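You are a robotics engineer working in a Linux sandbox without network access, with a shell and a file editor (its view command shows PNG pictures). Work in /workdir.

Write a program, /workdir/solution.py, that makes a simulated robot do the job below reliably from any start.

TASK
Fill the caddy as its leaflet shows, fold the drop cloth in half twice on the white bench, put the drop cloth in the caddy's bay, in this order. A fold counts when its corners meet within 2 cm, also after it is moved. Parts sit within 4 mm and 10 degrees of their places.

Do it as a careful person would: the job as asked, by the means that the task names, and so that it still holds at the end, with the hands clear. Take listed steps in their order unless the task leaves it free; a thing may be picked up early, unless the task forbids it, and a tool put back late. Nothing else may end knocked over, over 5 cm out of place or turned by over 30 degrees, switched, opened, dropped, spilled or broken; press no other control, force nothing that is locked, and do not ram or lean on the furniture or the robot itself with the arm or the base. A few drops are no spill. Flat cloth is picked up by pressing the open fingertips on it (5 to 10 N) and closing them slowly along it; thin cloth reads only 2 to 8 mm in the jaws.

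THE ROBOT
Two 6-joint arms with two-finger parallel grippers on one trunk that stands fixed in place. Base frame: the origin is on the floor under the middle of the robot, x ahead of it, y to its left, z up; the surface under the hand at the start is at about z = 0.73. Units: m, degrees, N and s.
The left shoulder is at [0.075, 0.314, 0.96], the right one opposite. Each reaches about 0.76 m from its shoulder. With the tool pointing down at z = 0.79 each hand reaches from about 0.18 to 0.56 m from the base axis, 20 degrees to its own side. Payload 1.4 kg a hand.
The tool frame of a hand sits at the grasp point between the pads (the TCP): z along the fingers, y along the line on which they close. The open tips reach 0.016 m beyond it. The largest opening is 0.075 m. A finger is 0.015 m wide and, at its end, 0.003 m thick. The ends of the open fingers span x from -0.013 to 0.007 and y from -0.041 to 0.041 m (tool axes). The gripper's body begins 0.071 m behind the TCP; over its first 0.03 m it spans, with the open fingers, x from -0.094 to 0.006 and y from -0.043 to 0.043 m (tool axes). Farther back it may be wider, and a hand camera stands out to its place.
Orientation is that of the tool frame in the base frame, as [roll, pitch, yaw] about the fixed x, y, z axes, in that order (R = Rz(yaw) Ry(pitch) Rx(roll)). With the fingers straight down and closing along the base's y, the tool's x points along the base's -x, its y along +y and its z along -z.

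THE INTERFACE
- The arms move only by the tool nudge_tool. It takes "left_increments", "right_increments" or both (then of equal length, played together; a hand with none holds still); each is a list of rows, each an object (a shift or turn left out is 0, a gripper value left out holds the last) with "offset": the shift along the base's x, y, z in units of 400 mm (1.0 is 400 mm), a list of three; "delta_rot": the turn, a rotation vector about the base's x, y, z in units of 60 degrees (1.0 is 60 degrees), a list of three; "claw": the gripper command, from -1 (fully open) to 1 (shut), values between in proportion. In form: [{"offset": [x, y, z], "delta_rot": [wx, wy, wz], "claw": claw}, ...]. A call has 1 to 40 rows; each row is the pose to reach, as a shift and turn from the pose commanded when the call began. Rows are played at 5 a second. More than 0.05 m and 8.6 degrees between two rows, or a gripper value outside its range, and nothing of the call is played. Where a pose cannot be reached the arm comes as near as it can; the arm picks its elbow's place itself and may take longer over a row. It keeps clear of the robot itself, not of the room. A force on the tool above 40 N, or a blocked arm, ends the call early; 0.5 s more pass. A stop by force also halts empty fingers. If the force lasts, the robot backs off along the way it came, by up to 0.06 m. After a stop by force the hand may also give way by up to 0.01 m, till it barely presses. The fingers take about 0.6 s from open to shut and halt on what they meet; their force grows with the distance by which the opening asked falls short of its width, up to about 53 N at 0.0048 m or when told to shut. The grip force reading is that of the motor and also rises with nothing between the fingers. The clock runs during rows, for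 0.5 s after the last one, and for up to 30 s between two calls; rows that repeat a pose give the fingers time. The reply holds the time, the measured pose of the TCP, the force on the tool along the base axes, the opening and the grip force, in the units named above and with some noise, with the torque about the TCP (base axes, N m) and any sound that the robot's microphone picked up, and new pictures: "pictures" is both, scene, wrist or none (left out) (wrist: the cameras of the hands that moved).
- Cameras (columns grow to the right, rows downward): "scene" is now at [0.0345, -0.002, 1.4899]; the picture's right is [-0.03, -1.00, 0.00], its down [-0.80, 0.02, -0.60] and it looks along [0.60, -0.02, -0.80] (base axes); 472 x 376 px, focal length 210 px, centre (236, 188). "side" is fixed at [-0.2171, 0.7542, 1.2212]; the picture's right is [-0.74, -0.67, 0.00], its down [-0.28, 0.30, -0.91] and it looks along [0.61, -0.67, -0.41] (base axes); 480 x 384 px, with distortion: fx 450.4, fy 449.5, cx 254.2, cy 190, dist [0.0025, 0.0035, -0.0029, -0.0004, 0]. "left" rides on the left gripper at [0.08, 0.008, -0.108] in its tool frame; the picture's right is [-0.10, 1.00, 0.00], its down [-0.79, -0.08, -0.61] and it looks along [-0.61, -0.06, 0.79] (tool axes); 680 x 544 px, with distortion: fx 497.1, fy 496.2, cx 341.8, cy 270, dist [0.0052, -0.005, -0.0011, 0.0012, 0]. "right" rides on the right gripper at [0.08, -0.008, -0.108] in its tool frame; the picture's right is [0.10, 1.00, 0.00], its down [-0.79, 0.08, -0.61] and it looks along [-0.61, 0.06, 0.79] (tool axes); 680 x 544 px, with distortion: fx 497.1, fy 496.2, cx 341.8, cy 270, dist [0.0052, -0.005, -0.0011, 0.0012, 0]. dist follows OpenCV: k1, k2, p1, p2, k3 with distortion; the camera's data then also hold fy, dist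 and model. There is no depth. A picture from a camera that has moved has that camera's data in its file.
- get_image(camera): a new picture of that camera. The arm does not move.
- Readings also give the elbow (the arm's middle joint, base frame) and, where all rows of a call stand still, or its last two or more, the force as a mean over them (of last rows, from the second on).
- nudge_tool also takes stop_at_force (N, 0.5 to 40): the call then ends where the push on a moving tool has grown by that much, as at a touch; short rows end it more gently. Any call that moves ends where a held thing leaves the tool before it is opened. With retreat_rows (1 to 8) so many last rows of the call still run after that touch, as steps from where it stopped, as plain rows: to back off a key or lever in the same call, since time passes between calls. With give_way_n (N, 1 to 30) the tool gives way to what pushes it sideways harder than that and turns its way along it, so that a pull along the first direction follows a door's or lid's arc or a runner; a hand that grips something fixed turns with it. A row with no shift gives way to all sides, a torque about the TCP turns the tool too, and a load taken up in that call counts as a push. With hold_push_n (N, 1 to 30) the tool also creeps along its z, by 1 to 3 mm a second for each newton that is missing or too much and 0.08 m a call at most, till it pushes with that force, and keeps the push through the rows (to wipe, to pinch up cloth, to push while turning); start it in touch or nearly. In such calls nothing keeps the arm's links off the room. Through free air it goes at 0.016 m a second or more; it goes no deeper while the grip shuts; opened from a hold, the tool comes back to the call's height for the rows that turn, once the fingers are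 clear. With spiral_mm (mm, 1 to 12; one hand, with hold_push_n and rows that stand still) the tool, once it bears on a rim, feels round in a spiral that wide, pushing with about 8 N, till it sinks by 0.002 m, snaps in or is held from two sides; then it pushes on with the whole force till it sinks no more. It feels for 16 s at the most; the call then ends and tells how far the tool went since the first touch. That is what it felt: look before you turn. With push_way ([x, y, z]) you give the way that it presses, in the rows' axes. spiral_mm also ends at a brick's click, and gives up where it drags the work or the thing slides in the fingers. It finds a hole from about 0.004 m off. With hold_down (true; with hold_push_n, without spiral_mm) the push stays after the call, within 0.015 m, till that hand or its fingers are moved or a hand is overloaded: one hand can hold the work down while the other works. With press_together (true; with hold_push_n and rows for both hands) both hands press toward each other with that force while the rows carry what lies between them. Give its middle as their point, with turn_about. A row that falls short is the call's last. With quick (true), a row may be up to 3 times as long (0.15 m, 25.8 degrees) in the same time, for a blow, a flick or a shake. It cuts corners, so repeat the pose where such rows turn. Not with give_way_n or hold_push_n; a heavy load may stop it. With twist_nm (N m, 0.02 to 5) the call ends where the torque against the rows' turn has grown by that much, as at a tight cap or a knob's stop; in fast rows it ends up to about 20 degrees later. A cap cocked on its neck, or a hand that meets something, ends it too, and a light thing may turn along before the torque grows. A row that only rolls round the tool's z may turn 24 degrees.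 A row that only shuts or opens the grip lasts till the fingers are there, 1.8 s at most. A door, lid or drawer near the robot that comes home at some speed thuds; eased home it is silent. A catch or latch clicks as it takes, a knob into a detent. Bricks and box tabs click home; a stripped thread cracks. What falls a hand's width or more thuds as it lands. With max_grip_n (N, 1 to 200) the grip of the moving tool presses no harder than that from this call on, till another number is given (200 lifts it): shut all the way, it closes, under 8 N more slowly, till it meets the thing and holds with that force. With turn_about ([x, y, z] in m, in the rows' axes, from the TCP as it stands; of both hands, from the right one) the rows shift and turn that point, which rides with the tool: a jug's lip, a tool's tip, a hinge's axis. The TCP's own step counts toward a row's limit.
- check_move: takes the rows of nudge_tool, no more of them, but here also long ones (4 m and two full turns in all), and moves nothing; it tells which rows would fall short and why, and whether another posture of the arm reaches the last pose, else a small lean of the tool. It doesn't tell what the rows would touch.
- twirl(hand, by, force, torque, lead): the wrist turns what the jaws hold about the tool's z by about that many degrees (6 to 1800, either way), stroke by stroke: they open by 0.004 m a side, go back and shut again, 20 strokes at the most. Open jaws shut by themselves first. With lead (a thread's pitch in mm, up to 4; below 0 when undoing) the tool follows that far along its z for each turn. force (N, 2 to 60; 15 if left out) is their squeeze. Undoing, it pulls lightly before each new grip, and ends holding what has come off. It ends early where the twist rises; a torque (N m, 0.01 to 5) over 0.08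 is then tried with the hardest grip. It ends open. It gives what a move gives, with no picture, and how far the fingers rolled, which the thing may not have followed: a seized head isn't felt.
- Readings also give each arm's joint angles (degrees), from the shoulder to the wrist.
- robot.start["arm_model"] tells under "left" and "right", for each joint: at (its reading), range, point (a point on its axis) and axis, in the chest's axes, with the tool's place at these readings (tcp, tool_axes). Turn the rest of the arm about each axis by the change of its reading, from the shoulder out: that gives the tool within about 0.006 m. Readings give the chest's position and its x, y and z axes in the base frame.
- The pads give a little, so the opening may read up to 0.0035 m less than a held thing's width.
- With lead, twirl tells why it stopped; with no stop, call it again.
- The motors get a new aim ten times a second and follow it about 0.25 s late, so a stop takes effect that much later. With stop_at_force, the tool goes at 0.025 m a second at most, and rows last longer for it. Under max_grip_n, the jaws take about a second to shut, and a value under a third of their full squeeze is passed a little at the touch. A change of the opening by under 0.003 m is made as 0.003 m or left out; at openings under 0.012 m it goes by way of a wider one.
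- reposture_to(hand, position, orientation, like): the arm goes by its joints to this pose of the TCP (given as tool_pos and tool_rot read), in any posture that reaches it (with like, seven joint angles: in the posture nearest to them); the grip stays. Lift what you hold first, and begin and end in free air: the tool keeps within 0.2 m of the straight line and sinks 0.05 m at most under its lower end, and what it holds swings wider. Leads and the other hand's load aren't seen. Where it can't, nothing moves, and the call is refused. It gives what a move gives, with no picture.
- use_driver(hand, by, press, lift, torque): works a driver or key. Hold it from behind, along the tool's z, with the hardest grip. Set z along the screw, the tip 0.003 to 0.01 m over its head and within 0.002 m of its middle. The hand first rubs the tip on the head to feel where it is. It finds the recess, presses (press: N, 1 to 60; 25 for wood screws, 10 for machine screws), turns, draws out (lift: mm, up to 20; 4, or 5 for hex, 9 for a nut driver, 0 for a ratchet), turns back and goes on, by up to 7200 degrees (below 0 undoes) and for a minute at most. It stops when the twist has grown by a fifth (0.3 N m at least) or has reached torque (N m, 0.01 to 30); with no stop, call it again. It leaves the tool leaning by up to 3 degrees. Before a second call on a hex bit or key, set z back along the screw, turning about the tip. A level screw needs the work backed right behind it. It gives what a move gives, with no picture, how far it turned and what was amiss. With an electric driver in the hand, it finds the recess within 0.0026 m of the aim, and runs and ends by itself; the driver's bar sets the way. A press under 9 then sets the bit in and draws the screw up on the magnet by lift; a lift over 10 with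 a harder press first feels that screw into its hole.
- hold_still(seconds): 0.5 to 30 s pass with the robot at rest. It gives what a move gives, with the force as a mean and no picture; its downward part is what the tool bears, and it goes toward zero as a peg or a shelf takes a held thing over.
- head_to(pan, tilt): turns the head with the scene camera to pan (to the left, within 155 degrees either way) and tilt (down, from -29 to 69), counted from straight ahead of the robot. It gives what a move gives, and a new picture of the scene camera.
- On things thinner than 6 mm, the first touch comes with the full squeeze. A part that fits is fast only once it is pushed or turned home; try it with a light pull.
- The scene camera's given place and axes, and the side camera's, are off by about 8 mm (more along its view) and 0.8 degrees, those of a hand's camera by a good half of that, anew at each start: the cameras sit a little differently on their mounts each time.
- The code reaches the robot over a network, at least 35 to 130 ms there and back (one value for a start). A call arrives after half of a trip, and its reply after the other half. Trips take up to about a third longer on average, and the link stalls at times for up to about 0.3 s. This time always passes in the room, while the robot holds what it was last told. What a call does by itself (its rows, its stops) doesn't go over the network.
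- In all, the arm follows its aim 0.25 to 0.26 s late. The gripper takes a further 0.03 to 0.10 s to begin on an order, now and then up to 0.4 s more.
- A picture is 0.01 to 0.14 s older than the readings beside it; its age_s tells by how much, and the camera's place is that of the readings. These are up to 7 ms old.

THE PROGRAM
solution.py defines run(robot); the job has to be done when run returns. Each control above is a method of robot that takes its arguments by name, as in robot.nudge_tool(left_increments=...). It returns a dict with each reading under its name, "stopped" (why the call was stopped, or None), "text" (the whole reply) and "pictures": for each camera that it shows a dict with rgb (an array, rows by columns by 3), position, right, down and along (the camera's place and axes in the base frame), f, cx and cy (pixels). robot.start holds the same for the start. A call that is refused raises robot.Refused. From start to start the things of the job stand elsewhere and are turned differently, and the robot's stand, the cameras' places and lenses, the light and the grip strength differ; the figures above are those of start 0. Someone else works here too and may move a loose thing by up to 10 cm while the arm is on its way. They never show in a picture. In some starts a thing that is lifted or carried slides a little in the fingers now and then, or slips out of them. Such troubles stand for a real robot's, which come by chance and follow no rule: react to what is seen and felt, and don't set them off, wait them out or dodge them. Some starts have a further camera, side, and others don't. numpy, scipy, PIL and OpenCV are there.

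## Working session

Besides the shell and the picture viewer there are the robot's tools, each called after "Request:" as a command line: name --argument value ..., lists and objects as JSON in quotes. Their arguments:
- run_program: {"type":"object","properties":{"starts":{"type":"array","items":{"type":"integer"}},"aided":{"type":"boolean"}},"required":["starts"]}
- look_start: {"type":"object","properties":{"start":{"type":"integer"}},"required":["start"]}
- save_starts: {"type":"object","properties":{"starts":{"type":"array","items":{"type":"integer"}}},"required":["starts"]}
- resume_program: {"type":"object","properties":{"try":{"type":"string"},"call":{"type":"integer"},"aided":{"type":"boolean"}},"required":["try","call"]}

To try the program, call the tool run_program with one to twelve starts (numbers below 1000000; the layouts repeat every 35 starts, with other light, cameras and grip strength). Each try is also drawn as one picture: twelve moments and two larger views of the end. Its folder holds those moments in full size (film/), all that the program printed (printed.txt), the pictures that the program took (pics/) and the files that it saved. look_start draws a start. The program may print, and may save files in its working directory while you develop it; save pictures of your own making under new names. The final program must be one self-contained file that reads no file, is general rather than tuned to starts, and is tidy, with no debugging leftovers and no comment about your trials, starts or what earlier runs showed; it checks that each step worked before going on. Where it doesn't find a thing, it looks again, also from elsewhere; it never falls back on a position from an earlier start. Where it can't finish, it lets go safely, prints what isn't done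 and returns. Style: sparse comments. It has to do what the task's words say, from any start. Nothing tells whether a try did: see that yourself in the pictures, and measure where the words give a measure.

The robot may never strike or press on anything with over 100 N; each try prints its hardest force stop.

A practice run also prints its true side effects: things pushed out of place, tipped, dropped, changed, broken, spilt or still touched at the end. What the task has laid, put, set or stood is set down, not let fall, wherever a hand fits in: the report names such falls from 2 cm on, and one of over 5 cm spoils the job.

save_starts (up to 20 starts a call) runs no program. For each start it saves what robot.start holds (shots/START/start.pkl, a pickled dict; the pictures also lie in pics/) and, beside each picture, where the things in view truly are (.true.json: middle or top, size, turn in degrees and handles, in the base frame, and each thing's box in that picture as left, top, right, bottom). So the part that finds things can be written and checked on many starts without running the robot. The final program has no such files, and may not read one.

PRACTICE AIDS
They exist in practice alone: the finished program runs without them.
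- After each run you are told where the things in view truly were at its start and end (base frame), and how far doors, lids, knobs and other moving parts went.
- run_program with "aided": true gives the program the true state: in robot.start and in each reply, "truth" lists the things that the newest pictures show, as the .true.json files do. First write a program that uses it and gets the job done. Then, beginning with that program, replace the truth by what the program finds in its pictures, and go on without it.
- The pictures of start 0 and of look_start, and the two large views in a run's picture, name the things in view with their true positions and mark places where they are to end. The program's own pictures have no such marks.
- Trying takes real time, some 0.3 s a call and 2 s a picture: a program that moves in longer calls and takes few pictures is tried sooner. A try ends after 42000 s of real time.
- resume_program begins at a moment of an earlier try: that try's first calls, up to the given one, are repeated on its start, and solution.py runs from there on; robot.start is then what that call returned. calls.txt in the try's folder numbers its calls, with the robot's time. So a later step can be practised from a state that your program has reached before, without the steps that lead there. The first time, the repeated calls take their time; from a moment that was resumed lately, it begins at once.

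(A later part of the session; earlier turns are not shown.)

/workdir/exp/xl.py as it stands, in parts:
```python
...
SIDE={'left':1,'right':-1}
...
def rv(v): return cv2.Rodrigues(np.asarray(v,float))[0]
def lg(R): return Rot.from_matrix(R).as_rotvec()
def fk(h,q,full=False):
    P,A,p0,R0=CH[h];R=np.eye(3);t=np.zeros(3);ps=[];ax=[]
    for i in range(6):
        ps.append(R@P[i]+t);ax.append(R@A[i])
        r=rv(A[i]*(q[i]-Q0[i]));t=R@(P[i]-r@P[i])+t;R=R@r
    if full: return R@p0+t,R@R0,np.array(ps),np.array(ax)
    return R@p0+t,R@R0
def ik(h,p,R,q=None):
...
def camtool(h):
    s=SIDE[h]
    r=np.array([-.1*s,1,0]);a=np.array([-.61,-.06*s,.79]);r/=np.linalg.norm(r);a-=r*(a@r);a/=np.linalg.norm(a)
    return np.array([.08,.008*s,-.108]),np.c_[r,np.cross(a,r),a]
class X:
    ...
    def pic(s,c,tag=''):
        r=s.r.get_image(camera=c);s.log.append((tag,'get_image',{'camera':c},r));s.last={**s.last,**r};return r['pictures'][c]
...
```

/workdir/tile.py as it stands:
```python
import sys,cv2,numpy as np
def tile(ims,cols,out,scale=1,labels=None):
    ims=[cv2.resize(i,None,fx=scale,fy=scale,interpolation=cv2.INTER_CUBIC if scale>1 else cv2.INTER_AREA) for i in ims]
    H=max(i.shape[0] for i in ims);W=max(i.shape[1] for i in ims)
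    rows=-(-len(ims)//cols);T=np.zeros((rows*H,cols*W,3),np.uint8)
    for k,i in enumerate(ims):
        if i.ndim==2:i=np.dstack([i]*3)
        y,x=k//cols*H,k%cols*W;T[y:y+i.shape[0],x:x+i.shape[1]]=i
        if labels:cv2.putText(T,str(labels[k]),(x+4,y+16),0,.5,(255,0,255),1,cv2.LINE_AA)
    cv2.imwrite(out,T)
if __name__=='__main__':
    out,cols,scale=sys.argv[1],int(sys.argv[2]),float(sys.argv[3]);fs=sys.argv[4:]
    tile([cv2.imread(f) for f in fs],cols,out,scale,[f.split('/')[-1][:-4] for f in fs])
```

View /workdir/v/t.png

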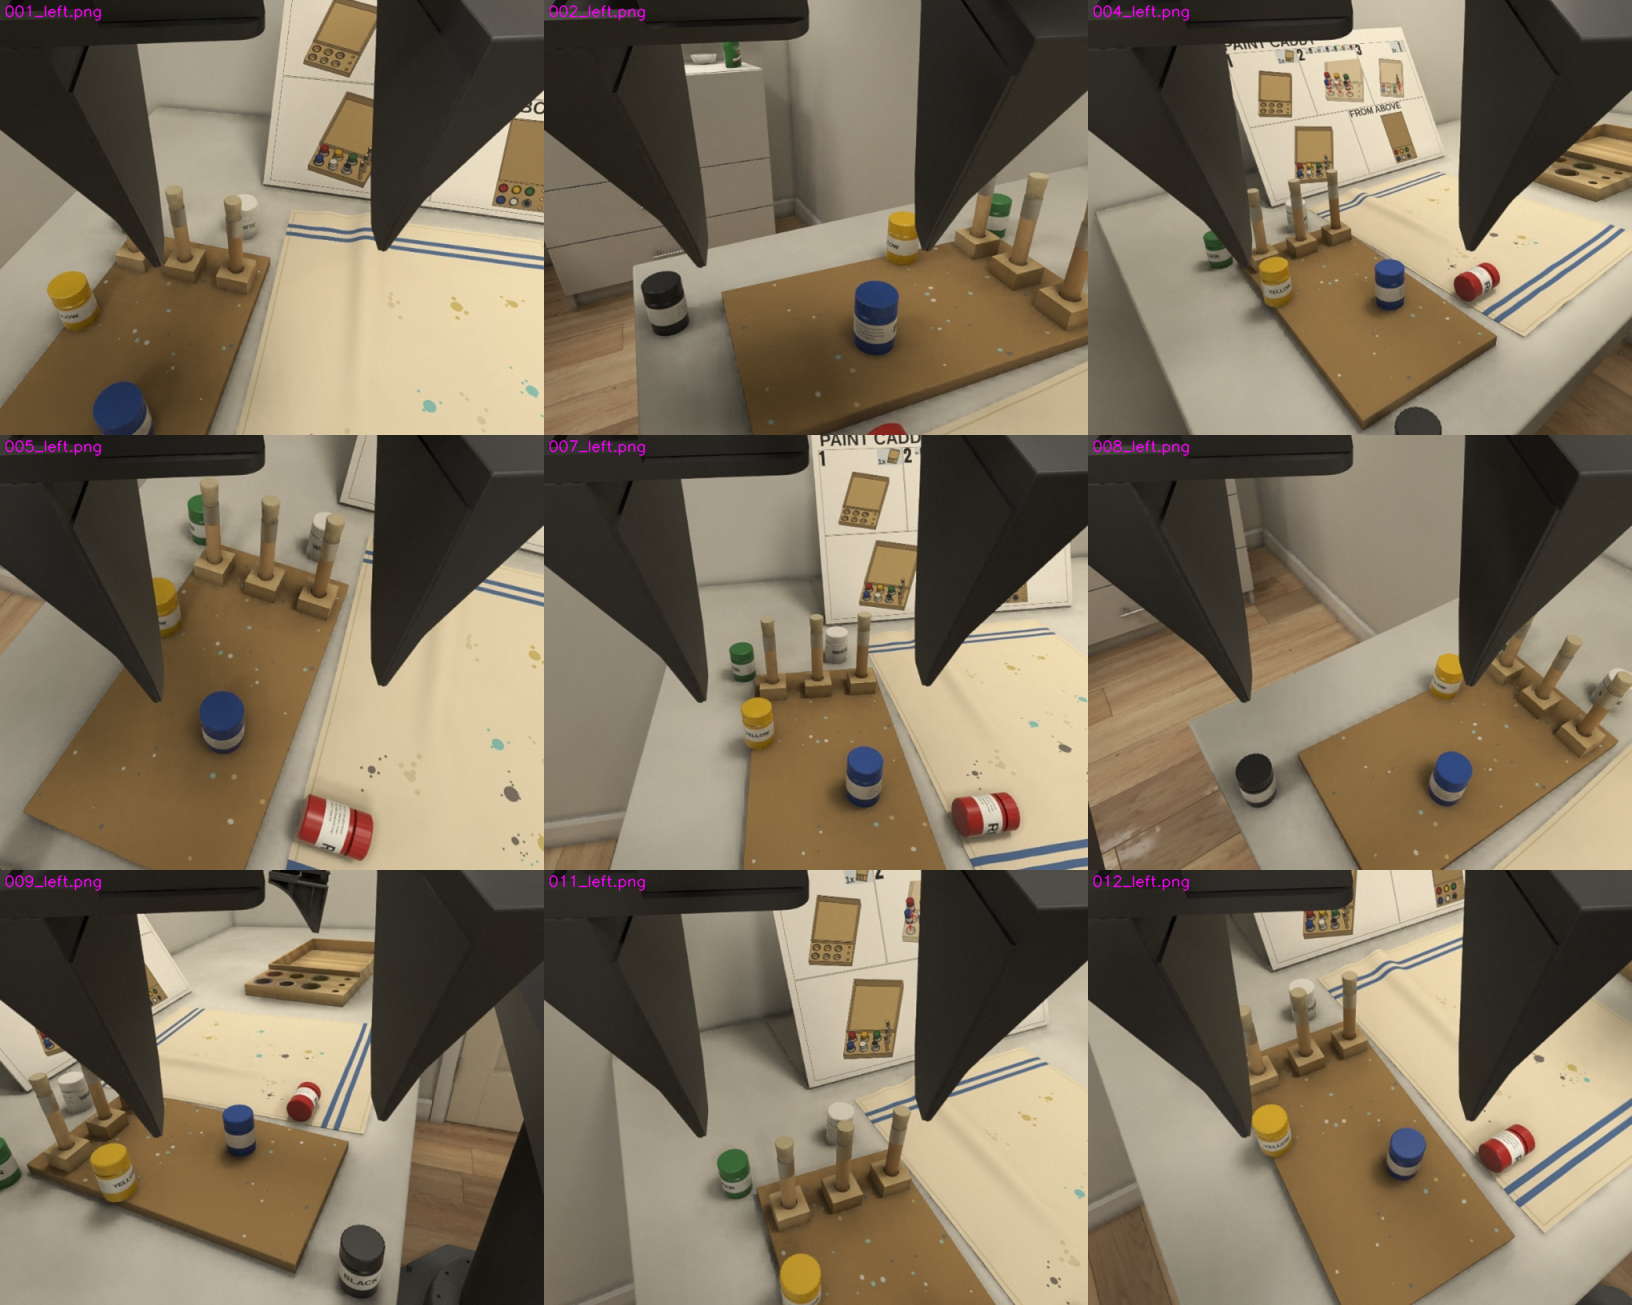

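```bash
cd /workdir; cat > exp/an.py <<'E'
import sys;sys.path.insert(0,'/workdir');sys.path.insert(0,'/workdir/exp')
from xl import *
from tile import tile
from scipy.optimize import least_squares
from scipy.ndimage import map_coordinates
class Cam:
    def __init__(s,pic):
        s.rgb=pic['rgb'];s.p=np.array(pic['position'],float)
        u,_,vt=np.linalg.svd(np.c_[pic['right'],pic['down'],pic['along']]);s.R=u@vt
        s.K=np.array([[pic['f'],0,pic['cx']],[0,pic.get('fy',pic['f']),pic['cy']],[0,0,1]]);s.d=np.array(pic.get('dist',np.zeros(5)),float)
    def proj(s,X,R=None,p=None):
        R=s.R if R is None else R;p=s.p if p is None else p
        c=(np.asarray(X)-p)@R;x=c[...,0]/c[...,2];y=c[...,1]/c[...,2];r=x*x+y*y;k1,k2,p1,p2,k3=s.d
        g=1+r*(k1+r*k2)
        return np.stack([(x*g+2*p1*x*y+p2*(r+2*x*x))*s.K[0,0]+s.K[0,2],(y*g+p1*(r+2*y*y)+2*p2*x*y)*s.K[1,1]+s.K[1,2]],-1)
    def ray(s,uv):
        n=cv2.undistortPoints(np.asarray(uv,float).reshape(-1,1,2),s.K,s.d).reshape(-1,2)
        return np.c_[n,np.ones(len(n))]@s.R.T
    def plane(s,uv,z):
        d=s.ray(uv);return s.p+d*((z-s.p[2])/d[:,2])[:,None]
    def rect(s,o,ex,ey,nx,ny):
        i,j=np.meshgrid(np.arange(nx),np.arange(ny))
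        uv=s.proj(np.asarray(o)+i[...,None]*np.asarray(ex)+j[...,None]*np.asarray(ey)).astype(np.float32)
        return cv2.remap(s.rgb,uv[...,0],uv[...,1],cv2.INTER_CUBIC)
def load(run): return pickle.load(open(f'/workdir/runs/{run}/log.pkl','rb'))
def bgr(a): return np.ascontiguousarray(a[...,::-1])
E
cat > exp/a1.py <<'E'
from an import *
st,log=load('002_start0')
ims=[]
for k in (4,5):
    c=Cam(log[k][3]['pictures']['right'])
    a=np.radians(174);ex=np.array([np.cos(a),np.sin(a),0]);ey=np.array([-np.sin(a),np.cos(a),0])
    o=np.array([.477,-.334,.766])-ex*.15-ey*.23
    im=c.rect(o+ey*.23,ex*.0004,-ey*.0004,750,600)
    ims.append(bgr(im))
tile(ims,2,'/workdir/v/t.png')
print(log[4][3]['truth'])
E
cd exp; python3 a1.py
```

```text
[{'name': 'paint caddy', 'centre': [0.477, -0.334, 0.748], 'size': [0.21, 0.376, 0.036], 'yaw': 174.0, 'tilt': 0, 'foot_top_z': [0.73, 0.766]}, {'name': 'red paint pot', 'centre': [0.37, 0.204, 0.746], 'size': [0.03, 0.03, 0.044], 'yaw': 5.0, 'tilt': 92, 'foot_top_z': [0.726, 0.766]}, {'name': 'yellow paint pot', 'centre': [0.491, 0.382, 0.764], 'size': [0.03, 0.03, 0.044], 'yaw': -98.0, 'tilt': 0, 'foot_top_z': [0.742, 0.786]}, {'name': 'green paint pot', 'centre': [0.624, 0.397, 0.752], 'size': [0.03, 0.03, 0.044], 'yaw': -158.0, 'tilt': 0, 'foot_top_z': [0.73, 0.774]}, {'name': 'blue paint pot', 'centre': [0.409, 0.296, 0.764], 'size': [0.03, 0.03, 0.044], 'yaw': 72.0, 'tilt': 0, 'foot_top_z': [0.742, 0.786]}, {'name': 'white paint pot', 'centre': [0.642, 0.271, 0.752], 'size': [0.03, 0.03, 0.044], 'yaw': -72.0, 'tilt': 0, 'foot_top_z': [0.73, 0.774]}, {'name': 'black paint pot', 'centre': [0.273, 0.393, 0.752], 'size': [0.03, 0.03, 0.044], 'yaw': -167.0, 'tilt': 0, 'foot_top_z': [0.73, 0.774]}, {'name': 'stencil brush', 'centre': [0.566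, 0.363, 0.791], 'size': [0.015, 0.015, 0.098], 'yaw': -94.0, 'tilt': 0, 'foot_top_z': [0.742, 0.84]}, {'name': 'stencil brush', 'centre': [0.562, 0.311, 0.791], 'size': [0.015, 0.015, 0.098], 'yaw': -94.0, 'tilt': 0, 'foot_top_z': [0.742, 0.84]}, {'name': 'stencil brush', 'centre': [0.558, 0.259, 0.791], 'size': [0.015, 0.015, 0.098], 'yaw': -94.0, 'tilt': 0, 'foot_top_z': [0.742, 0.84]}, {'name': 'drop cloth', 'centre': [0.495, 0.08, 0.731], 'corners': [[0.693, 0.225, 0.731], [0.296, 0.226, 0.731], [0.297, -0.068, 0.731], [0.693, -0.066, 0.731]], 'top_z': 0.741, 'own_corners': [[0.296, 0.226, 0.731], [0.297, -0.068, 0.731], [0.693, -0.066, 0.731], [0.693, 0.225, 0.731]], 'lies_open': 0.99}, {'name': 'white bench', 'top': [0.595, -0.17, 0.73], 'size': [1.33, 0.68], 'yaw': -90.0}, {'name': "caddy's bay", 'top': [0.471, -0.388, 0.736], 'size': [0.2, 0.256], 'yaw': 174.0}, {'name': 'brown project board', 'centre': [0.457, 0.318, 0.745], 'size': [0.15, 0.29, 0.03], 'yaw': -94.0, 'tilt': 0, 'foot_top_z': [0.73, 0.76]}]
```

View /workdir/v/t.png

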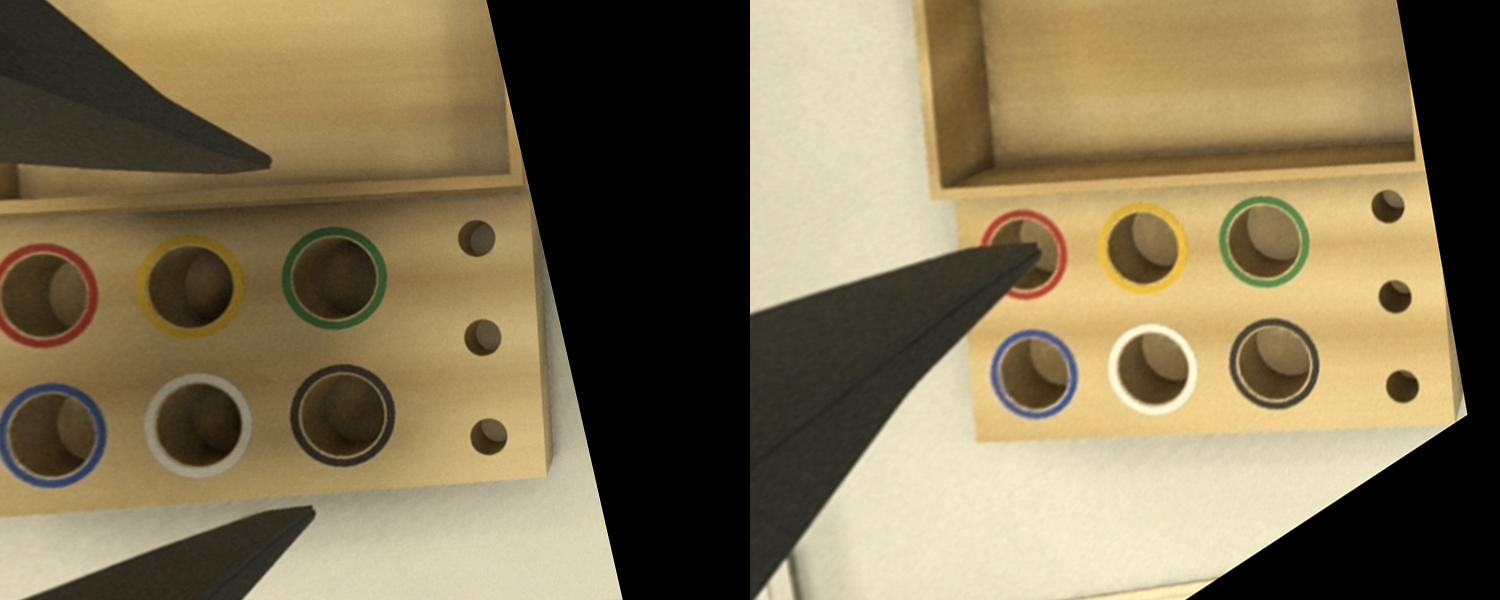

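```bash
cd /workdir/exp; cat > a2.py <<'E'
from an import *
# geometry guess
G0=dict(x0=-.079,px=.052,y0=-.107,py=.052,bx=.083,by0=-.094,bp=.039,ro=.0195,rh=.016,rb=.007,zt=.026)
COL=np.array([[170,40,35],[215,170,40],[45,115,55],[45,65,135],[225,220,190],[45,42,35]],float)
WOOD=np.array([205,170,100.]);DARK=np.array([70,52,28.])
def holes(g): return np.array([[g['x0']+g['px']*(i%3),g['y0']-g['py']*(i//3),g['zt']] for i in range(6)]+[[g['bx'],g['by0']-g['bp']*i,g['zt']] for i in range(3)])
def model(g):
    H=holes(g);P=[];N=[];C=[];I=[]
    a=np.arange(24)*np.pi/12;n=np.c_[np.cos(a),np.sin(a),0*a]
    for i in range(9):
        if i<6:
            P.append(H[i]+n*g['ro']);N.append(n);C.append(np.tile(WOOD-COL[i],(24,1)));I+=[i]*24
        else:
            P.append(H[i]+n[::2]*g['rb']);N.append(n[::2]);C.append(np.tile(WOOD-DARK,(12,1)));I+=[i]*12
    def line(a,b,n,c,k,i):
        P.append(np.linspace(a,b,k));N.append(np.tile(n,(k,1)));C.append(np.tile(c,(k,1)));I.extend([i]*k)
    return np.vstack(P),np.vstack(N),np.vstack(C),np.array(I)
def fingermask(pics):
    m=np.max([p['rgb'].max(2) for p in pics],0)
    return cv2.dilate((cv2.medianBlur(m,5)<105).astype(np.uint8),np.ones((9,9)))>0
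def measure(c,im,mask,X,Nw,C,R,p,W):
    uv=c.proj(X,R,p);T=np.cross([0,0,1],Nw);t=c.proj(X+T*1e-4,R,p)-uv;n=np.c_[t[:,1],-t[:,0]];n/=np.linalg.norm(n,axis=1)[:,None]
    n*=np.sign(((c.proj(X+Nw*1e-4,R,p)-uv)*n).sum(1))[:,None]
    s=np.arange(-W-1,W+1.01,.5);S=(uv[:,None]+n[:,None]*s[None,:,None]).astype(np.float32)
    pr=cv2.remap(im,S[...,0],S[...,1],cv2.INTER_LINEAR);bad=cv2.remap(mask.astype(np.uint8),S[...,0],S[...,1],cv2.INTER_NEAREST,borderValue=1).any(1)
    g=((pr[:,3:]-pr[:,:-3])*(C/np.linalg.norm(C,axis=1)[:,None])[:,None]).sum(2);sm=(s[3:]+s[:-3])/2
    k=np.clip(g.argmax(1),1,g.shape[1]-2);i=np.arange(len(k));a,b,d=g[i,k-1],g[i,k],g[i,k+1]
    off=sm[k]+.25*np.clip((a-d)/np.minimum(a-2*b+d,-1e-6),-1,1)
    return uv+n*off[:,None],n,(~bad)&(b>12)
out={}
for run in ('003_start0','003_start1','003_start7'):
    st,log=load(run);T={t['name']:t for t in st['truth']};cd=T['paint caddy'];Rc=rv([0,0,np.radians(cd['yaw'])]);pc=np.array(cd['centre'])-[0,0,.018]
    L=[l[3] for l in log if l[0]=='cal'];mask=fingermask([l['pictures']['right'] for l in L])
    P,N,C,I=model(G0);X=P@Rc.T+pc;Nw=N@Rc.T;res=[];ims=[]
    for l in L:
        c=Cam(l['pictures']['right']);im=cv2.GaussianBlur(c.rgb.astype(np.float32),(0,0),.8)
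        # coarse: rectified template match over scale/rot
        best=(-1,)
        H=holes(G0);tp=np.tile(WOOD,(110,210,1)).astype(np.float32)
        for i,h in enumerate(H):
            ctr=(int((h[0]+.105)*16000),int((-h[1]-.078)*16000))
            if i<6:cv2.circle(tp,ctr,int(19.5*16),tuple(COL[i]),-1,cv2.LINE_AA,4)
            cv2.circle(tp,ctr,int((16 if i<6 else 7)*16),tuple(DARK),-1,cv2.LINE_AA,4)
        tp=cv2.GaussianBlur(tp,(0,0),1.5)
        for sc in (.88,.94,1,1.06,1.12):
          for sy in (.94,1,1.06):
            for da in (-6,-3,0,3,6):
                Rr=Rc@rv([0,0,np.radians(da)]);ex=Rr[:,0]*.001*sc;ey=-Rr[:,1]*.001*sc*sy;o=pc+Rc@[0,-.133,G0['zt']]-ex*165-ey*115
                r=cv2.GaussianBlur(c.rect(o,ex,ey,330,230).astype(np.float32),(0,0),1.5)
                m=cv2.matchTemplate(r,tp,cv2.TM_CCOEFF_NORMED);_,v,_,loc=cv2.minMaxLoc(m)
                if v>best[0]:best=(v,[o+ex*(loc[0]+(h[0]+.105)*1000)+ey*(loc[1]+(-h[1]-.078)*1000) for h in H])
        uv=c.proj(np.array(best[1]));Hw=H@Rc.T+pc
        pose=lambda z:(rv(z[:3])@c.R,c.p+z[3:6])
        z=least_squares(lambda z:np.r_[(c.proj(Hw,*pose(z))-uv).ravel(),z[:3]*50,z[3:]*300],np.zeros(6)).x
        for W in (12,8,5,3,2):
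            m,n,ok=measure(c,im,mask,X,Nw,C,*pose(z),W)
            f=lambda z:np.r_[((c.proj(X[ok],*pose(z))-m[ok])*n[ok]).sum(1),z[:3]*2,z[3:]*10]
            z=least_squares(f,z,loss='cauchy',f_scale=W/4).x
        e=f(z)[:-6];res.append(dict(c=c,z=z,m=m,n=n,ok=ok,l={k:v for k,v in l.items() if k!='pictures'},good=np.median(abs(e))<.9 and ok.sum()>80))
        v=bgr(c.rgb)
        for u in c.proj(X,*pose(z)):cv2.circle(v,(int(u[0]*16),int(u[1]*16)),16,(255,0,255),-1,cv2.LINE_AA,4)
        ims.append(v);print(run,'%.2f'%best[0],ok.sum(),'%.2f'%np.median(abs(e)),np.degrees(z[:3]).round(1),(z[3:]*1000).round(1))
    out[run]=(Rc,pc,res)
    tile(ims[:6],3,'/workdir/v/t.png',.8)
pickle.dump(out,open('/workdir/exp/a2.pkl','wb'))
E
time python3 a2.py
```

```text
003_start0 0.82 162 0.28 [ 0.9 -1.7 -4.2] [-12.7  -7.8  -0.4]
003_start0 0.39 142 0.27 [ 2.5 -1.4 -3.3] [-7.2 -1.6  0.6]
003_start0 0.46 145 0.26 [ 2.2 -2.  -4.1] [1.5 7.4 3.6]
003_start0 0.76 158 0.36 [ 2.3 -2.5 -4.5] [-12.6  -5.4  -3.6]
003_start0 0.63 142 0.27 [ 1.3 -2.9 -4. ] [-14.   -8.   -1.8]
003_start0 0.73 172 0.75 [ 1.  -1.2 -3.2] [-11.5  -4.3   9. ]
003_start0 0.31 134 0.35 [ 2.7 -1.7 -3.8] [-6.2  2.6  0.9]
003_start0 0.47 146 0.31 [ 0.6 -2.5 -3.5] [ 9.5 11.3  2.2]
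003_start0 0.88 180 0.63 [ 4.9 -2.6 -3.7] [ 0.7 15.  15.9]
003_start0 0.81 179 0.67 [ 1.4 -1.1 -3.4] [-6.8 -8.8  3.1]
003_start0 0.81 162 0.29 [ 0.6 -1.5 -3.6] [-11.9  -9.2  -0.4]
003_start0 0.80 177 0.65 [ 5.  -3.7 -3.3] [ 3.  14.2 13.1]
003_start0 0.76 160 0.27 [ 1.9 -3.8 -4.4] [11.7 11.8  3.3]
003_start0 0.71 143 0.38 [ 2.5 -3.  -4.3] [-15.4 -10.3  -1.1]
003_start0 0.82 160 0.27 [ 1.  -1.7 -3.5] [-11.4  -8.3  -0.9]
003_start0 0.78 155 0.28 [ 1.6 -2.  -3.5] [-11.6  -8.2   0. ]
003_start0 0.26 144 0.31 [ 3.  -2.1 -3. ] [-2.2  5.6  3.7]
003_start0 0.40 149 0.26 [ 2.4 -2.7 -3.9] [ 9.3 10.4  5. ]
003_start0 0.63 153 0.33 [ 0.6 -2.5 -4.1] [ 9.6 10.3  2.3]
003_start0 0.16 136 0.35 [ 2.2 -2.  -4.3] [1.1 9.  3.9]
003_start0 0.85 180 0.68 [ 0.6 -1.1 -3.4] [-8.2 -3.9 11.1]
003_start0 0.86 164 0.23 [ 1.4 -1.2 -2.6] [-6.1 -4.8  3.3]
003_start1 0.40 141 0.31 [ 0.9 -2.5 -0.8] [-0.4 10.4 -7.6]
003_start1 0.53 133 0.26 [ 1.6 -2.5  0.1] [ 2.3  1.  -9.8]
003_start1 0.53 141 0.39 [ 2.  -2.9  1.7] [-4.4 -7.8 -5.8]
003_start1 0.57 167 0.66 [-1.  -2.6 -1.7] [-3.8 15.5 -3.5]
003_start1 0.71 143 0.25 [ 0.8 -2.4 -0.8] [-3.3 10.4 -8.6]
003_start1 0.47 106 0.59 [-0.8 -0.2 -1.7] [ 4.8 17.   3.8]
003_start1 0.51 135 0.43 [ 2.  -2.3  0. ] [ 0.9 -2.1 -6.8]
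003_start1 0.52 105 0.32 [ 2.  -0.8 -0.1] [ 1.6 -3.7  3.2]
003_start1 0.70 157 0.32 [ 2.  -1.9  0.2] [-1.4 -6.8 -2.5]
003_start1 0.27 126 0.32 [ 0.7 -2.1 -0.7] [-4.9 11.4 -6.8]
003_start1 0.40 138 0.29 [ 0.7 -2.3 -0.8] [-0.4 10.6 -7. ]
003_start1 0.35 98 0.70 [-0.6 -2.7 -1. ] [ 2.2 11.5 -9.2]
003_start1 0.35 100 0.58 [-0.6 -2.8 -1.3] [ 2.1 11.7 -9.4]
003_start1 0.60 166 0.64 [-1.7 -1.8 -1.3] [-0.7 17.5 -2.2]
003_start1 0.41 138 0.30 [ 0.9 -2.4 -0.5] [ 0.2 10.2 -7.5]
003_start1 0.43 124 0.61 [-0.7 -2.8 -0.9] [  1.3  12.7 -10.3]
003_start1 0.49 96 0.72 [-0.3 -0.1 -1. ] [ 1.9 13.9  8.5]
003_start1 0.45 147 0.39 [ 0.6 -4.  -0.6] [ -4.1   3.3 -11.9]
003_start1 0.64 150 0.34 [ 2.2 -2.2  0.3] [-2.5 -2.6 -7.5]
003_start1 0.64 148 0.34 [ 1.2 -2.  -0.9] [ 2.1 10.4 -6.9]
003_start1 0.47 145 0.26 [ 0.7 -2.3 -0.7] [ 1.6 10.  -5.6]
003_start1 0.33 115 0.65 [-2.  -6.  -0.4] [-17.7  10.2  -8.5]
003_start7 0.33 144 0.27 [-2.2 -0.8 -2.4] [-10.8   3.8  13.1]
003_start7 0.41 144 0.31 [-1.4 -2.3 -2.8] [-12.5  10.    3.9]
003_start7 0.67 157 0.29 [-1.4 -2.6 -2.5] [-10.8  10.5   1.8]
003_start7 0.42 142 0.41 [-2.4 -3.5 -2.6] [-13.9  13.7   7.9]
003_start7 0.52 156 0.23 [-2.3 -1.7 -2.1] [-10.2   8.5  14.5]
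003_start7 0.56 149 0.26 [-1.7 -1.7 -2.5] [-11.    8.2   7.5]
003_start7 0.67 160 0.64 [-3.  -2.  -3.3] [-7.9 17.4  7.5]
003_start7 0.49 137 0.86 [-1.8 -3.4 -3. ] [-2.8 16.2 -0.9]
003_start7 0.79 165 0.30 [-1.1 -3.3 -2.2] [-9.  11.1 -2.2]
003_start7 0.23 139 0.32 [-2.4 -2.  -2. ] [-7.1 11.  13.9]
003_start7 0.32 143 0.28 [-2.2 -0.8 -2.2] [-10.2   4.   13.3]
003_start7 0.25 67 1.12 [ 0.3 -8.6 -1.4] [-79.6   6.5 -18.4]
003_start7 0.26 64 0.98 [ 0.6 -7.3 -1.7] [-75.3   6.7 -15.7]
003_start7 0.43 137 0.42 [-2.7 -3.6 -2.3] [-12.2  14.9   8.3]
003_start7 0.31 144 0.24 [-2.1 -0.8 -2. ] [-9.6  4.  13. ]
003_start7 0.33 67 0.76 [ 0.5 -9.6  0.7] [-89.8  -3.1 -21.7]
003_start7 0.49 151 0.28 [-1.4 -1.1 -2.7] [-12.2   7.6   7.6]
003_start7 0.60 158 0.64 [-4.3 -1.5 -2.7] [-3.6 20.8 12.8]
003_start7 0.67 156 0.35 [-1.6 -2.7 -2.4] [-10.3  10.8   2.2]
003_start7 0.48 150 0.70 [-1.9  0.1 -2.4] [-9.9 -1.4 17.3]
003_start7 0.42 144 0.25 [-2.1 -0.5 -1.7] [-7.1  0.5 12.4]
003_start7 0.28 137 0.46 [-5.2 -0.9 -2.2] [ 0.3 24.1  6. ]
real	1m50.370s
user	1m49.344s
sys	0m0.377s
```

View /workdir/v/t.png

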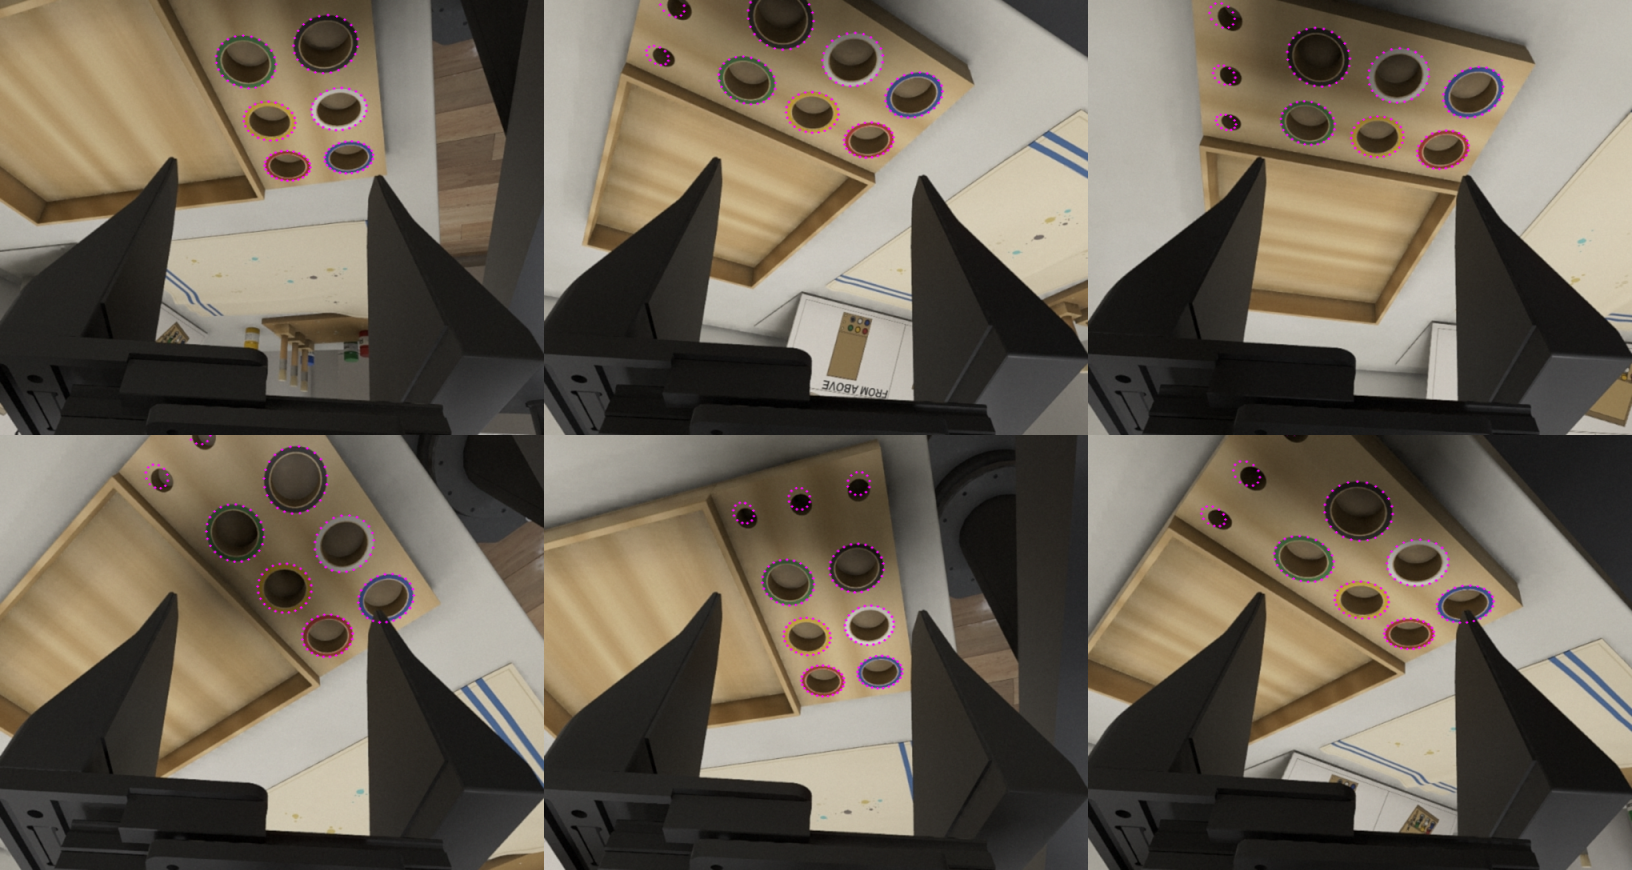

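```bash
cd /workdir/exp; sed -n '1,/^out={}/p' a2.py > a2lib.py; cat > a3.py <<'E'
from a2lib import *
out=pickle.load(open('a2.pkl','rb'))
P,N,C,I=model(G0)
acc={z:[] for z in (0,.01,-.02,-.026)}
for run,(Rc,pc,res) in out.items():
    X=P@Rc.T+pc
    for r in res:
        if not r['good']:continue
        c=r['c'];ok=r['ok']&(I<6)
        if ok.sum()<125:continue
        pose=lambda z:(rv(z[:3])@c.R,c.p+z[3:6])
        f=lambda z:((c.proj(X[ok],*pose(z))-r['m'][ok])*r['n'][ok]).sum(1)
        z=least_squares(f,r['z'],loss='cauchy',f_scale=.4).x
        if np.median(abs(f(z)))>.25:continue
        c.R,c.p=pose(z)
        for dz in acc:
            im=c.rect(pc+Rc@[-.125,-.05,G0['zt']+dz],Rc[:,0]*.0002,-Rc[:,1]*.0002,1250,800).astype(np.float32);im[im.sum(2)==0]=np.nan
            acc[dz].append(im.astype(np.float16))
print(len(acc[0]))
for dz in acc:
    m=np.nan_to_num(np.nanmedian(np.array(acc[dz][::2]).astype(np.float32),0)).astype(np.uint8);cv2.imwrite(f'/workdir/v/ortho{dz}.png',bgr(m))
E
time python3 a3.py 2>&1 | grep -v Warn
```

```text
16
real	0m23.759s
user	0m17.397s
sys	0m3.561s
```

View /workdir/v/ortho0.png

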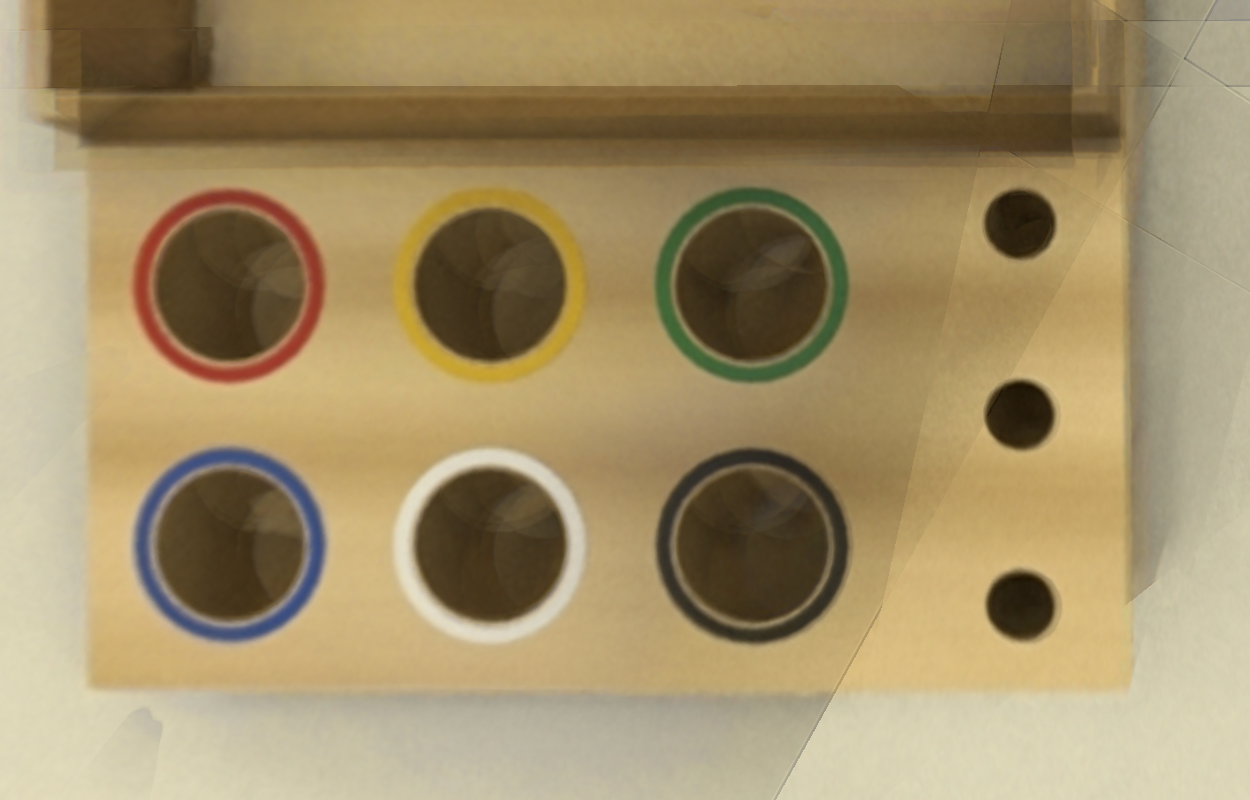

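```bash
cd /workdir/exp; cat > a4.py <<'E'
from a2lib import *
out=pickle.load(open('a2.pkl','rb'))
G=dict(x0=-.076,px=.052,y0=-.107,py=.052,bx=.082,by0=-.095,bp=.038,ro=.0195,rh=.0152,rb=.007,zt=.026)
P,N,C,I=model(G)
# nominal mount
for h in SIDE:
    ps=[];Rs=[]
    for run in out:
        for l in load(run)[1]:
            l=l[3];c=Cam(l['pictures'][h]);R=Rot.from_euler('xyz',l[h+'_tool_rot'],degrees=True).as_matrix();ps.append(R.T@(c.p-l[h+'_tool_pos']));Rs.append(lg(camtool(h)[1].T@R.T@c.R))
    print(h,np.mean(ps,0)*1000,np.std(ps,0)*1000,np.degrees(np.mean(Rs,0)),np.degrees(np.std(Rs,0)));print(np.round(lg(camtool(h)[1]@rv(np.mean(Rs,0))),5).tolist())
for run,(Rc,pc,res) in out.items():
    X=P@Rc.T+pc;Nw=N@Rc.T
    mask=fingermask([{'rgb':r['c'].rgb} for r in res])
    for r in res:
        c=r['c'];im=cv2.GaussianBlur(c.rgb.astype(np.float32),(0,0),.8)
        pose=lambda z:(rv(z[:3])@c.R,c.p+z[3:6])
        z=r['z'].copy();z[3:]+=Rc[:,0]*.003
        for W in (8,5,3,2,2):
            m,n,ok=measure(c,im,mask,X,Nw,C,*pose(z),W)
            f=lambda z:np.r_[((c.proj(X[ok],*pose(z))-m[ok])*n[ok]).sum(1),z[:3]*2,z[3:]*10]
            z=least_squares(f,z,loss='cauchy',f_scale=W/4).x
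        e=f(z)[:-6];r.update(z=z,m=m,n=n,ok=ok,X=X,good=np.median(abs(e))<.45 and ok.sum()>90)
        print('%d %.2f'%(ok.sum(),np.median(abs(e))),end=' | ')
    print()
pickle.dump(out,open('a4.pkl','wb'))
E
time python3 a4.py 2>&1 | grep -v Warn
```

```text
left [  79.9825    7.969  -108.4832] [0.2563 0.3281 0.1618] [ 0.0441  0.0252 -0.0689] [0.0503 0.0638 0.0527]
[-0.49623, -0.54829, 1.60218]
right [  79.692    -7.6996 -107.6428] [0.2251 0.2334 0.1364] [ 0.0505 -0.1131  0.109 ] [0.0437 0.067  0.046 ]
[-0.53331, -0.48452, 1.41591]
180 0.27 | 149 0.26 | 153 0.27 | 174 0.30 | 154 0.25 | 180 0.25 | 137 0.35 | 160 0.26 | 180 0.20 | 180 0.39 | 180 0.28 | 180 0.22 | 180 0.21 | 163 0.34 | 180 0.28 | 179 0.31 | 144 0.31 | 156 0.21 | 167 0.26 | 136 0.34 | 180 0.22 | 180 0.21 | 
152 0.27 | 156 0.28 | 154 0.41 | 173 0.37 | 168 0.22 | 110 0.25 | 154 0.51 | 118 0.34 | 173 0.32 | 134 0.29 | 149 0.26 | 102 0.37 | 104 0.33 | 174 0.41 | 150 0.25 | 129 0.34 | 96 0.11 | 161 0.46 | 170 0.36 | 169 0.30 | 156 0.24 | 115 0.29 | 
144 0.26 | 158 0.28 | 180 0.30 | 153 0.32 | 180 0.19 | 168 0.24 | 171 0.39 | 139 0.43 | 180 0.29 | 139 0.31 | 143 0.27 | 62 0.68 | 61 0.72 | 151 0.36 | 144 0.25 | 68 0.67 | 164 0.27 | 164 0.31 | 175 0.32 | 163 0.23 | 144 0.25 | 140 0.45 | 
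real	0m5.560s
user	0m5.048s
sys	0m0.638s
```

```bash
cd /workdir/exp; cat > a5.py <<'E'
from a2lib import *
out=pickle.load(open('a4.pkl','rb'));h='right'
def grav(q):
    p,R,ps,ax=fk(h,q,True)
    coms=[(1,(ps[1]+ps[2])/2,1.0),(2,(ps[2]+ps[3])/2,1.0),(3,(ps[3]+ps[4])/2,.45),(4,(ps[4]+ps[5])/2,.4),(5,p-R[:,2]*.09-R[:,0]*.035,.7)]
    return np.array([sum(np.cross(c-ps[i],[0,0,-9.8*m])@ax[i] for j,c,m in coms if j>=i) for i in range(6)])
for run,(Rc,pc,res) in out.items():
    st,log=load(run)
    ms=[];
    prev=np.radians(np.delete(st[h+'_joint angles'],2))
    for r in res:
        l=r['l'];R=Rot.from_euler('xyz',l[h+'_tool_rot'],degrees=True).as_matrix();c=r['c']
        ms.append(np.r_[R.T@(c.p-l[h+'_tool_pos']),lg(camtool(h)[1].T@R.T@c.R)])
    m=np.mean(ms,0);print('mount',m[:3]*1e3,np.std(ms,0)[:3]*1e3);mp=m[:3];mR=camtool(h)[1]@rv(m[3:])
    for r in res:
        c=r['c'];R=c.R@mR.T;p=c.p-R@mp;q0=np.radians(np.delete(r['l'][h+'_joint angles'],2))
        r['q'],e=ik(h,p,R,q0);r['g']=grav(r['q']);r['dir']=np.tanh((q0-prev)/.02);prev=q0
    res=[r for r in res if r['good']]
    def campose(r,z):
        p,R=fk(h,r['q']+z[0:6]+z[6:12]*r['g']+z[12:18]*r['dir']+z[34:40]*(r['q']-np.radians([0,45,75,60,90,0])))
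        p=p+R@z[28:31];R=R@rv(z[31:34])
        return R@mR@rv(z[18:21]),p+R@(mp+z[21:24])
    def f(z,sig):
        o=[]
        for r in res:
            X=(r['X'][r['ok']][::3]-pc)@rv([0,0,z[27]]).T+pc+z[24:27]
            o.append(((r['c'].proj(X,*campose(r,z))-r['m'][r['ok']][::3])*r['n'][r['ok']][::3]).sum(1))
        return np.r_[np.concatenate(o),z/sig]
    for name,a,b,cc,d in (('offs',1e-6,1e-6,1e-6,1e-6),('grav',.02,1e-6,1e-6,1e-6),('back',1e-6,.02,1e-6,1e-6),('gr+bk',.02,.02,1e-6,1e-6),('all',.02,.02,1e-6,.03)):
        sig=np.r_[[.05]*6,[a]*6,[b]*6,[.01]*3,[.005]*3,.0005,.0005,.005,.005,[cc]*6,[d]*6]
        act=sig>2e-6
        def g(y):
            z=np.zeros(40);z[act]=y;return f(z,sig)
        s=least_squares(g,np.zeros(act.sum()),x_scale=sig[act],max_nfev=15);z=np.zeros(40);z[act]=s.x
        print(run,name,'rms %.2f'%np.sqrt(np.mean(s.fun[:-40]**2)),'off',np.degrees(z[:6]).round(2),'g',np.degrees(z[6:12]).round(2),'b',np.degrees(z[12:18]).round(2),'\n      cam',np.degrees(z[18:21]).round(2),(z[21:24]*1e3).round(1),'cad',(z[24:27]*1e3).round(1),np.degrees(z[27]).round(2),'gain',z[34:40].round(3))
E
time python3 a5.py 2>&1 | grep -v Warn
```

```text
mount [  79.6722   -7.8256 -107.6524] [0.2385 0.2752 0.1244]
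003_start0 offs rms 2.13 off [-1.06  1.15 -0.57 -3.9  -0.57  4.05] g [0. 0. 0. 0. 0. 0.] b [0. 0. 0. 0. 0. 0.] 
      cam [0.54 0.61 0.63] [ 1.6  1.3 -5.3] cad [13.5 -0.5 -5.2] -1.32 gain [0. 0. 0. 0. 0. 0.]
003_start0 grav rms 2.12 off [-0.72 -2.08  3.08 -4.08 -0.4   4.02] g [ 0.    0.14 -0.34  0.07  2.8   0.27] b [0. 0. 0. 0. 0. 0.] 
      cam [0.54 0.77 0.79] [2.4 0.2 0.4] cad [ 8.  -0.2 -6.5] -0.97 gain [0. 0. 0. 0. 0. 0.]
003_start0 back rms 1.97 off [-1.05  1.31 -0.4  -4.16 -0.55  4.03] g [0. 0. 0. 0. 0. 0.] b [-0.17  0.03  0.05  0.05 -0.26 -0.23] 
      cam [0.45 0.46 0.47] [ 1.9  2.3 -4.9] cad [13.6 -0.6 -7.4] -1.21 gain [0. 0. 0. 0. 0. 0.]
003_start0 gr+bk rms 1.97 off [-0.78 -1.97  2.23 -4.37 -0.43  4.06] g [ 0.    0.15 -0.15  0.49  3.67  0.45] b [-0.17  0.01  0.05  0.06 -0.23 -0.22] 
      cam [0.42 0.57 0.58] [3.2 1.5 4.3] cad [  8.8  -0.3 -12.1] -0.99 gain [0. 0. 0. 0. 0. 0.]
003_start0 all rms 1.90 off [-0.79  2.92  6.54 -6.42 -0.48  4.25] g [ 0.   -0.36 -0.54  0.82  7.97  0.39] b [-0.19  0.02  0.05 -0.02 -0.26 -0.24] 
      cam [0.67 0.43 0.46] [ 3.2  2.4 -5.1] cad [  4.3   0.1 -10.2] -0.99 gain [ 0.009  0.028 -0.025  0.007  0.07   0.   ]
mount [  79.7567   -7.5852 -107.6268] [0.183  0.147  0.1594]
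003_start1 offs rms 1.90 off [-0.49 -0.91  1.3  -0.64 -1.34  0.28] g [0. 0. 0. 0. 0. 0.] b [0. 0. 0. 0. 0. 0.] 
      cam [-0.56 -0.21 -0.24] [-4.2  2.7  2.5] cad [-3.5  1.3  1.2] -0.29 gain [0. 0. 0. 0. 0. 0.]
003_start1 grav rms 1.76 off [-0.42  0.91  0.94 -1.34 -1.3  -0.01] g [-0.   -0.19 -0.02  0.21  0.2  -0.21] b [0. 0. 0. 0. 0. 0.] 
      cam [-0.82 -0.13 -0.18] [-2.7  2.3  9. ] cad [ 0.5 -0.2 -6.9] 0.07 gain [0. 0. 0. 0. 0. 0.]
003_start1 back rms 1.52 off [-0.4  -0.7   0.75 -0.41 -1.44  0.44] g [0. 0. 0. 0. 0. 0.] b [-0.03 -0.05  0.05 -0.1  -0.05 -0.28] 
      cam [-0.43 -0.43 -0.44] [-4.   3.7  5.6] cad [-1.2  0.6 -0.7] -0.36 gain [0. 0. 0. 0. 0. 0.]
003_start1 gr+bk rms 1.43 off [-0.4   1.07  0.32 -1.33 -1.41  0.22] g [ 0.   -0.16  0.07  0.21  1.58  0.26] b [-0.07 -0.05  0.04 -0.09 -0.08 -0.3 ] 
      cam [-0.84 -0.47 -0.48] [-1.6  3.8 13.9] cad [  0.8  -0.2 -12.4] -0.16 gain [0. 0. 0. 0. 0. 0.]
003_start1 all rms 1.38 off [-0.33 10.89 -0.17 -2.16 -1.38  0.45] g [-0.   -1.17  0.5  -0.07  2.38  0.22] b [-0.08 -0.05  0.04 -0.08 -0.08 -0.36] 
      cam [-0.78 -0.42 -0.42] [-1.9  3.6  9.8] cad [ -0.5   0.3 -11.4] -0.28 gain [ 0.002  0.116 -0.012 -0.004  0.018  0.003]
mount [  79.6054   -7.7252 -107.6817] [0.2018 0.243  0.1425]
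003_start7 offs rms 1.21 off [ 0.34 -1.18  1.24 -1.47  1.16  1.91] g [0. 0. 0. 0. 0. 0.] b [0. 0. 0. 0. 0. 0.] 
      cam [ 0.03 -0.36 -0.21] [  0.5   0.7 -11.2] cad [ 0.  -0.2  1.6] 0.48 gain [0. 0. 0. 0. 0. 0.]
003_start7 grav rms 1.00 off [ 0.35 -2.36  0.79 -1.2   1.2   1.95] g [-0.    0.16  0.05  1.22  0.55 -0.31] b [0. 0. 0. 0. 0. 0.] 
      cam [-0.05 -0.41 -0.26] [ 1.2  1.1 -6.6] cad [ 2.1 -0.3  0. ] 0.51 gain [0. 0. 0. 0. 0. 0.]
003_start7 back rms 1.00 off [ 0.3  -0.98  0.3  -0.75  1.17  1.7 ] g [0. 0. 0. 0. 0. 0.] b [-0.17 -0.02 -0.03 -0.15 -0.1  -0.07] 
      cam [ 0.03 -0.55 -0.4 ] [ 1.2  1.6 -8.8] cad [ 2.  -0.4  2.1] 0.71 gain [0. 0. 0. 0. 0. 0.]
003_start7 gr+bk rms 0.92 off [ 0.33 -1.7   0.14 -1.02  1.19  1.82] g [-0.    0.12  0.1   0.86  0.73 -0.25] b [-0.18 -0.03 -0.03 -0.09 -0.1  -0.09] 
      cam [-0.16 -0.58 -0.43] [ 2.2  2.  -5.5] cad [ 2.4 -0.4 -0.9] 0.65 gain [0. 0. 0. 0. 0. 0.]
003_start7 all rms 0.84 off [ 0.41  6.07  1.43 -3.33  1.21  1.87] g [-0.   -0.64  0.31  1.45  2.16 -0.2 ] b [-0.22 -0.01 -0.01 -0.1  -0.13 -0.16] 
      cam [-0.07 -0.47 -0.31] [ 1.9  1.2 -9.9] cad [ 0.1 -0.3 -5.8] 0.62 gain [ 0.009  0.093 -0.002  0.029  0.026  0.002]
real	0m19.308s
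user	0m28.358s
sys	0m0.341s
```

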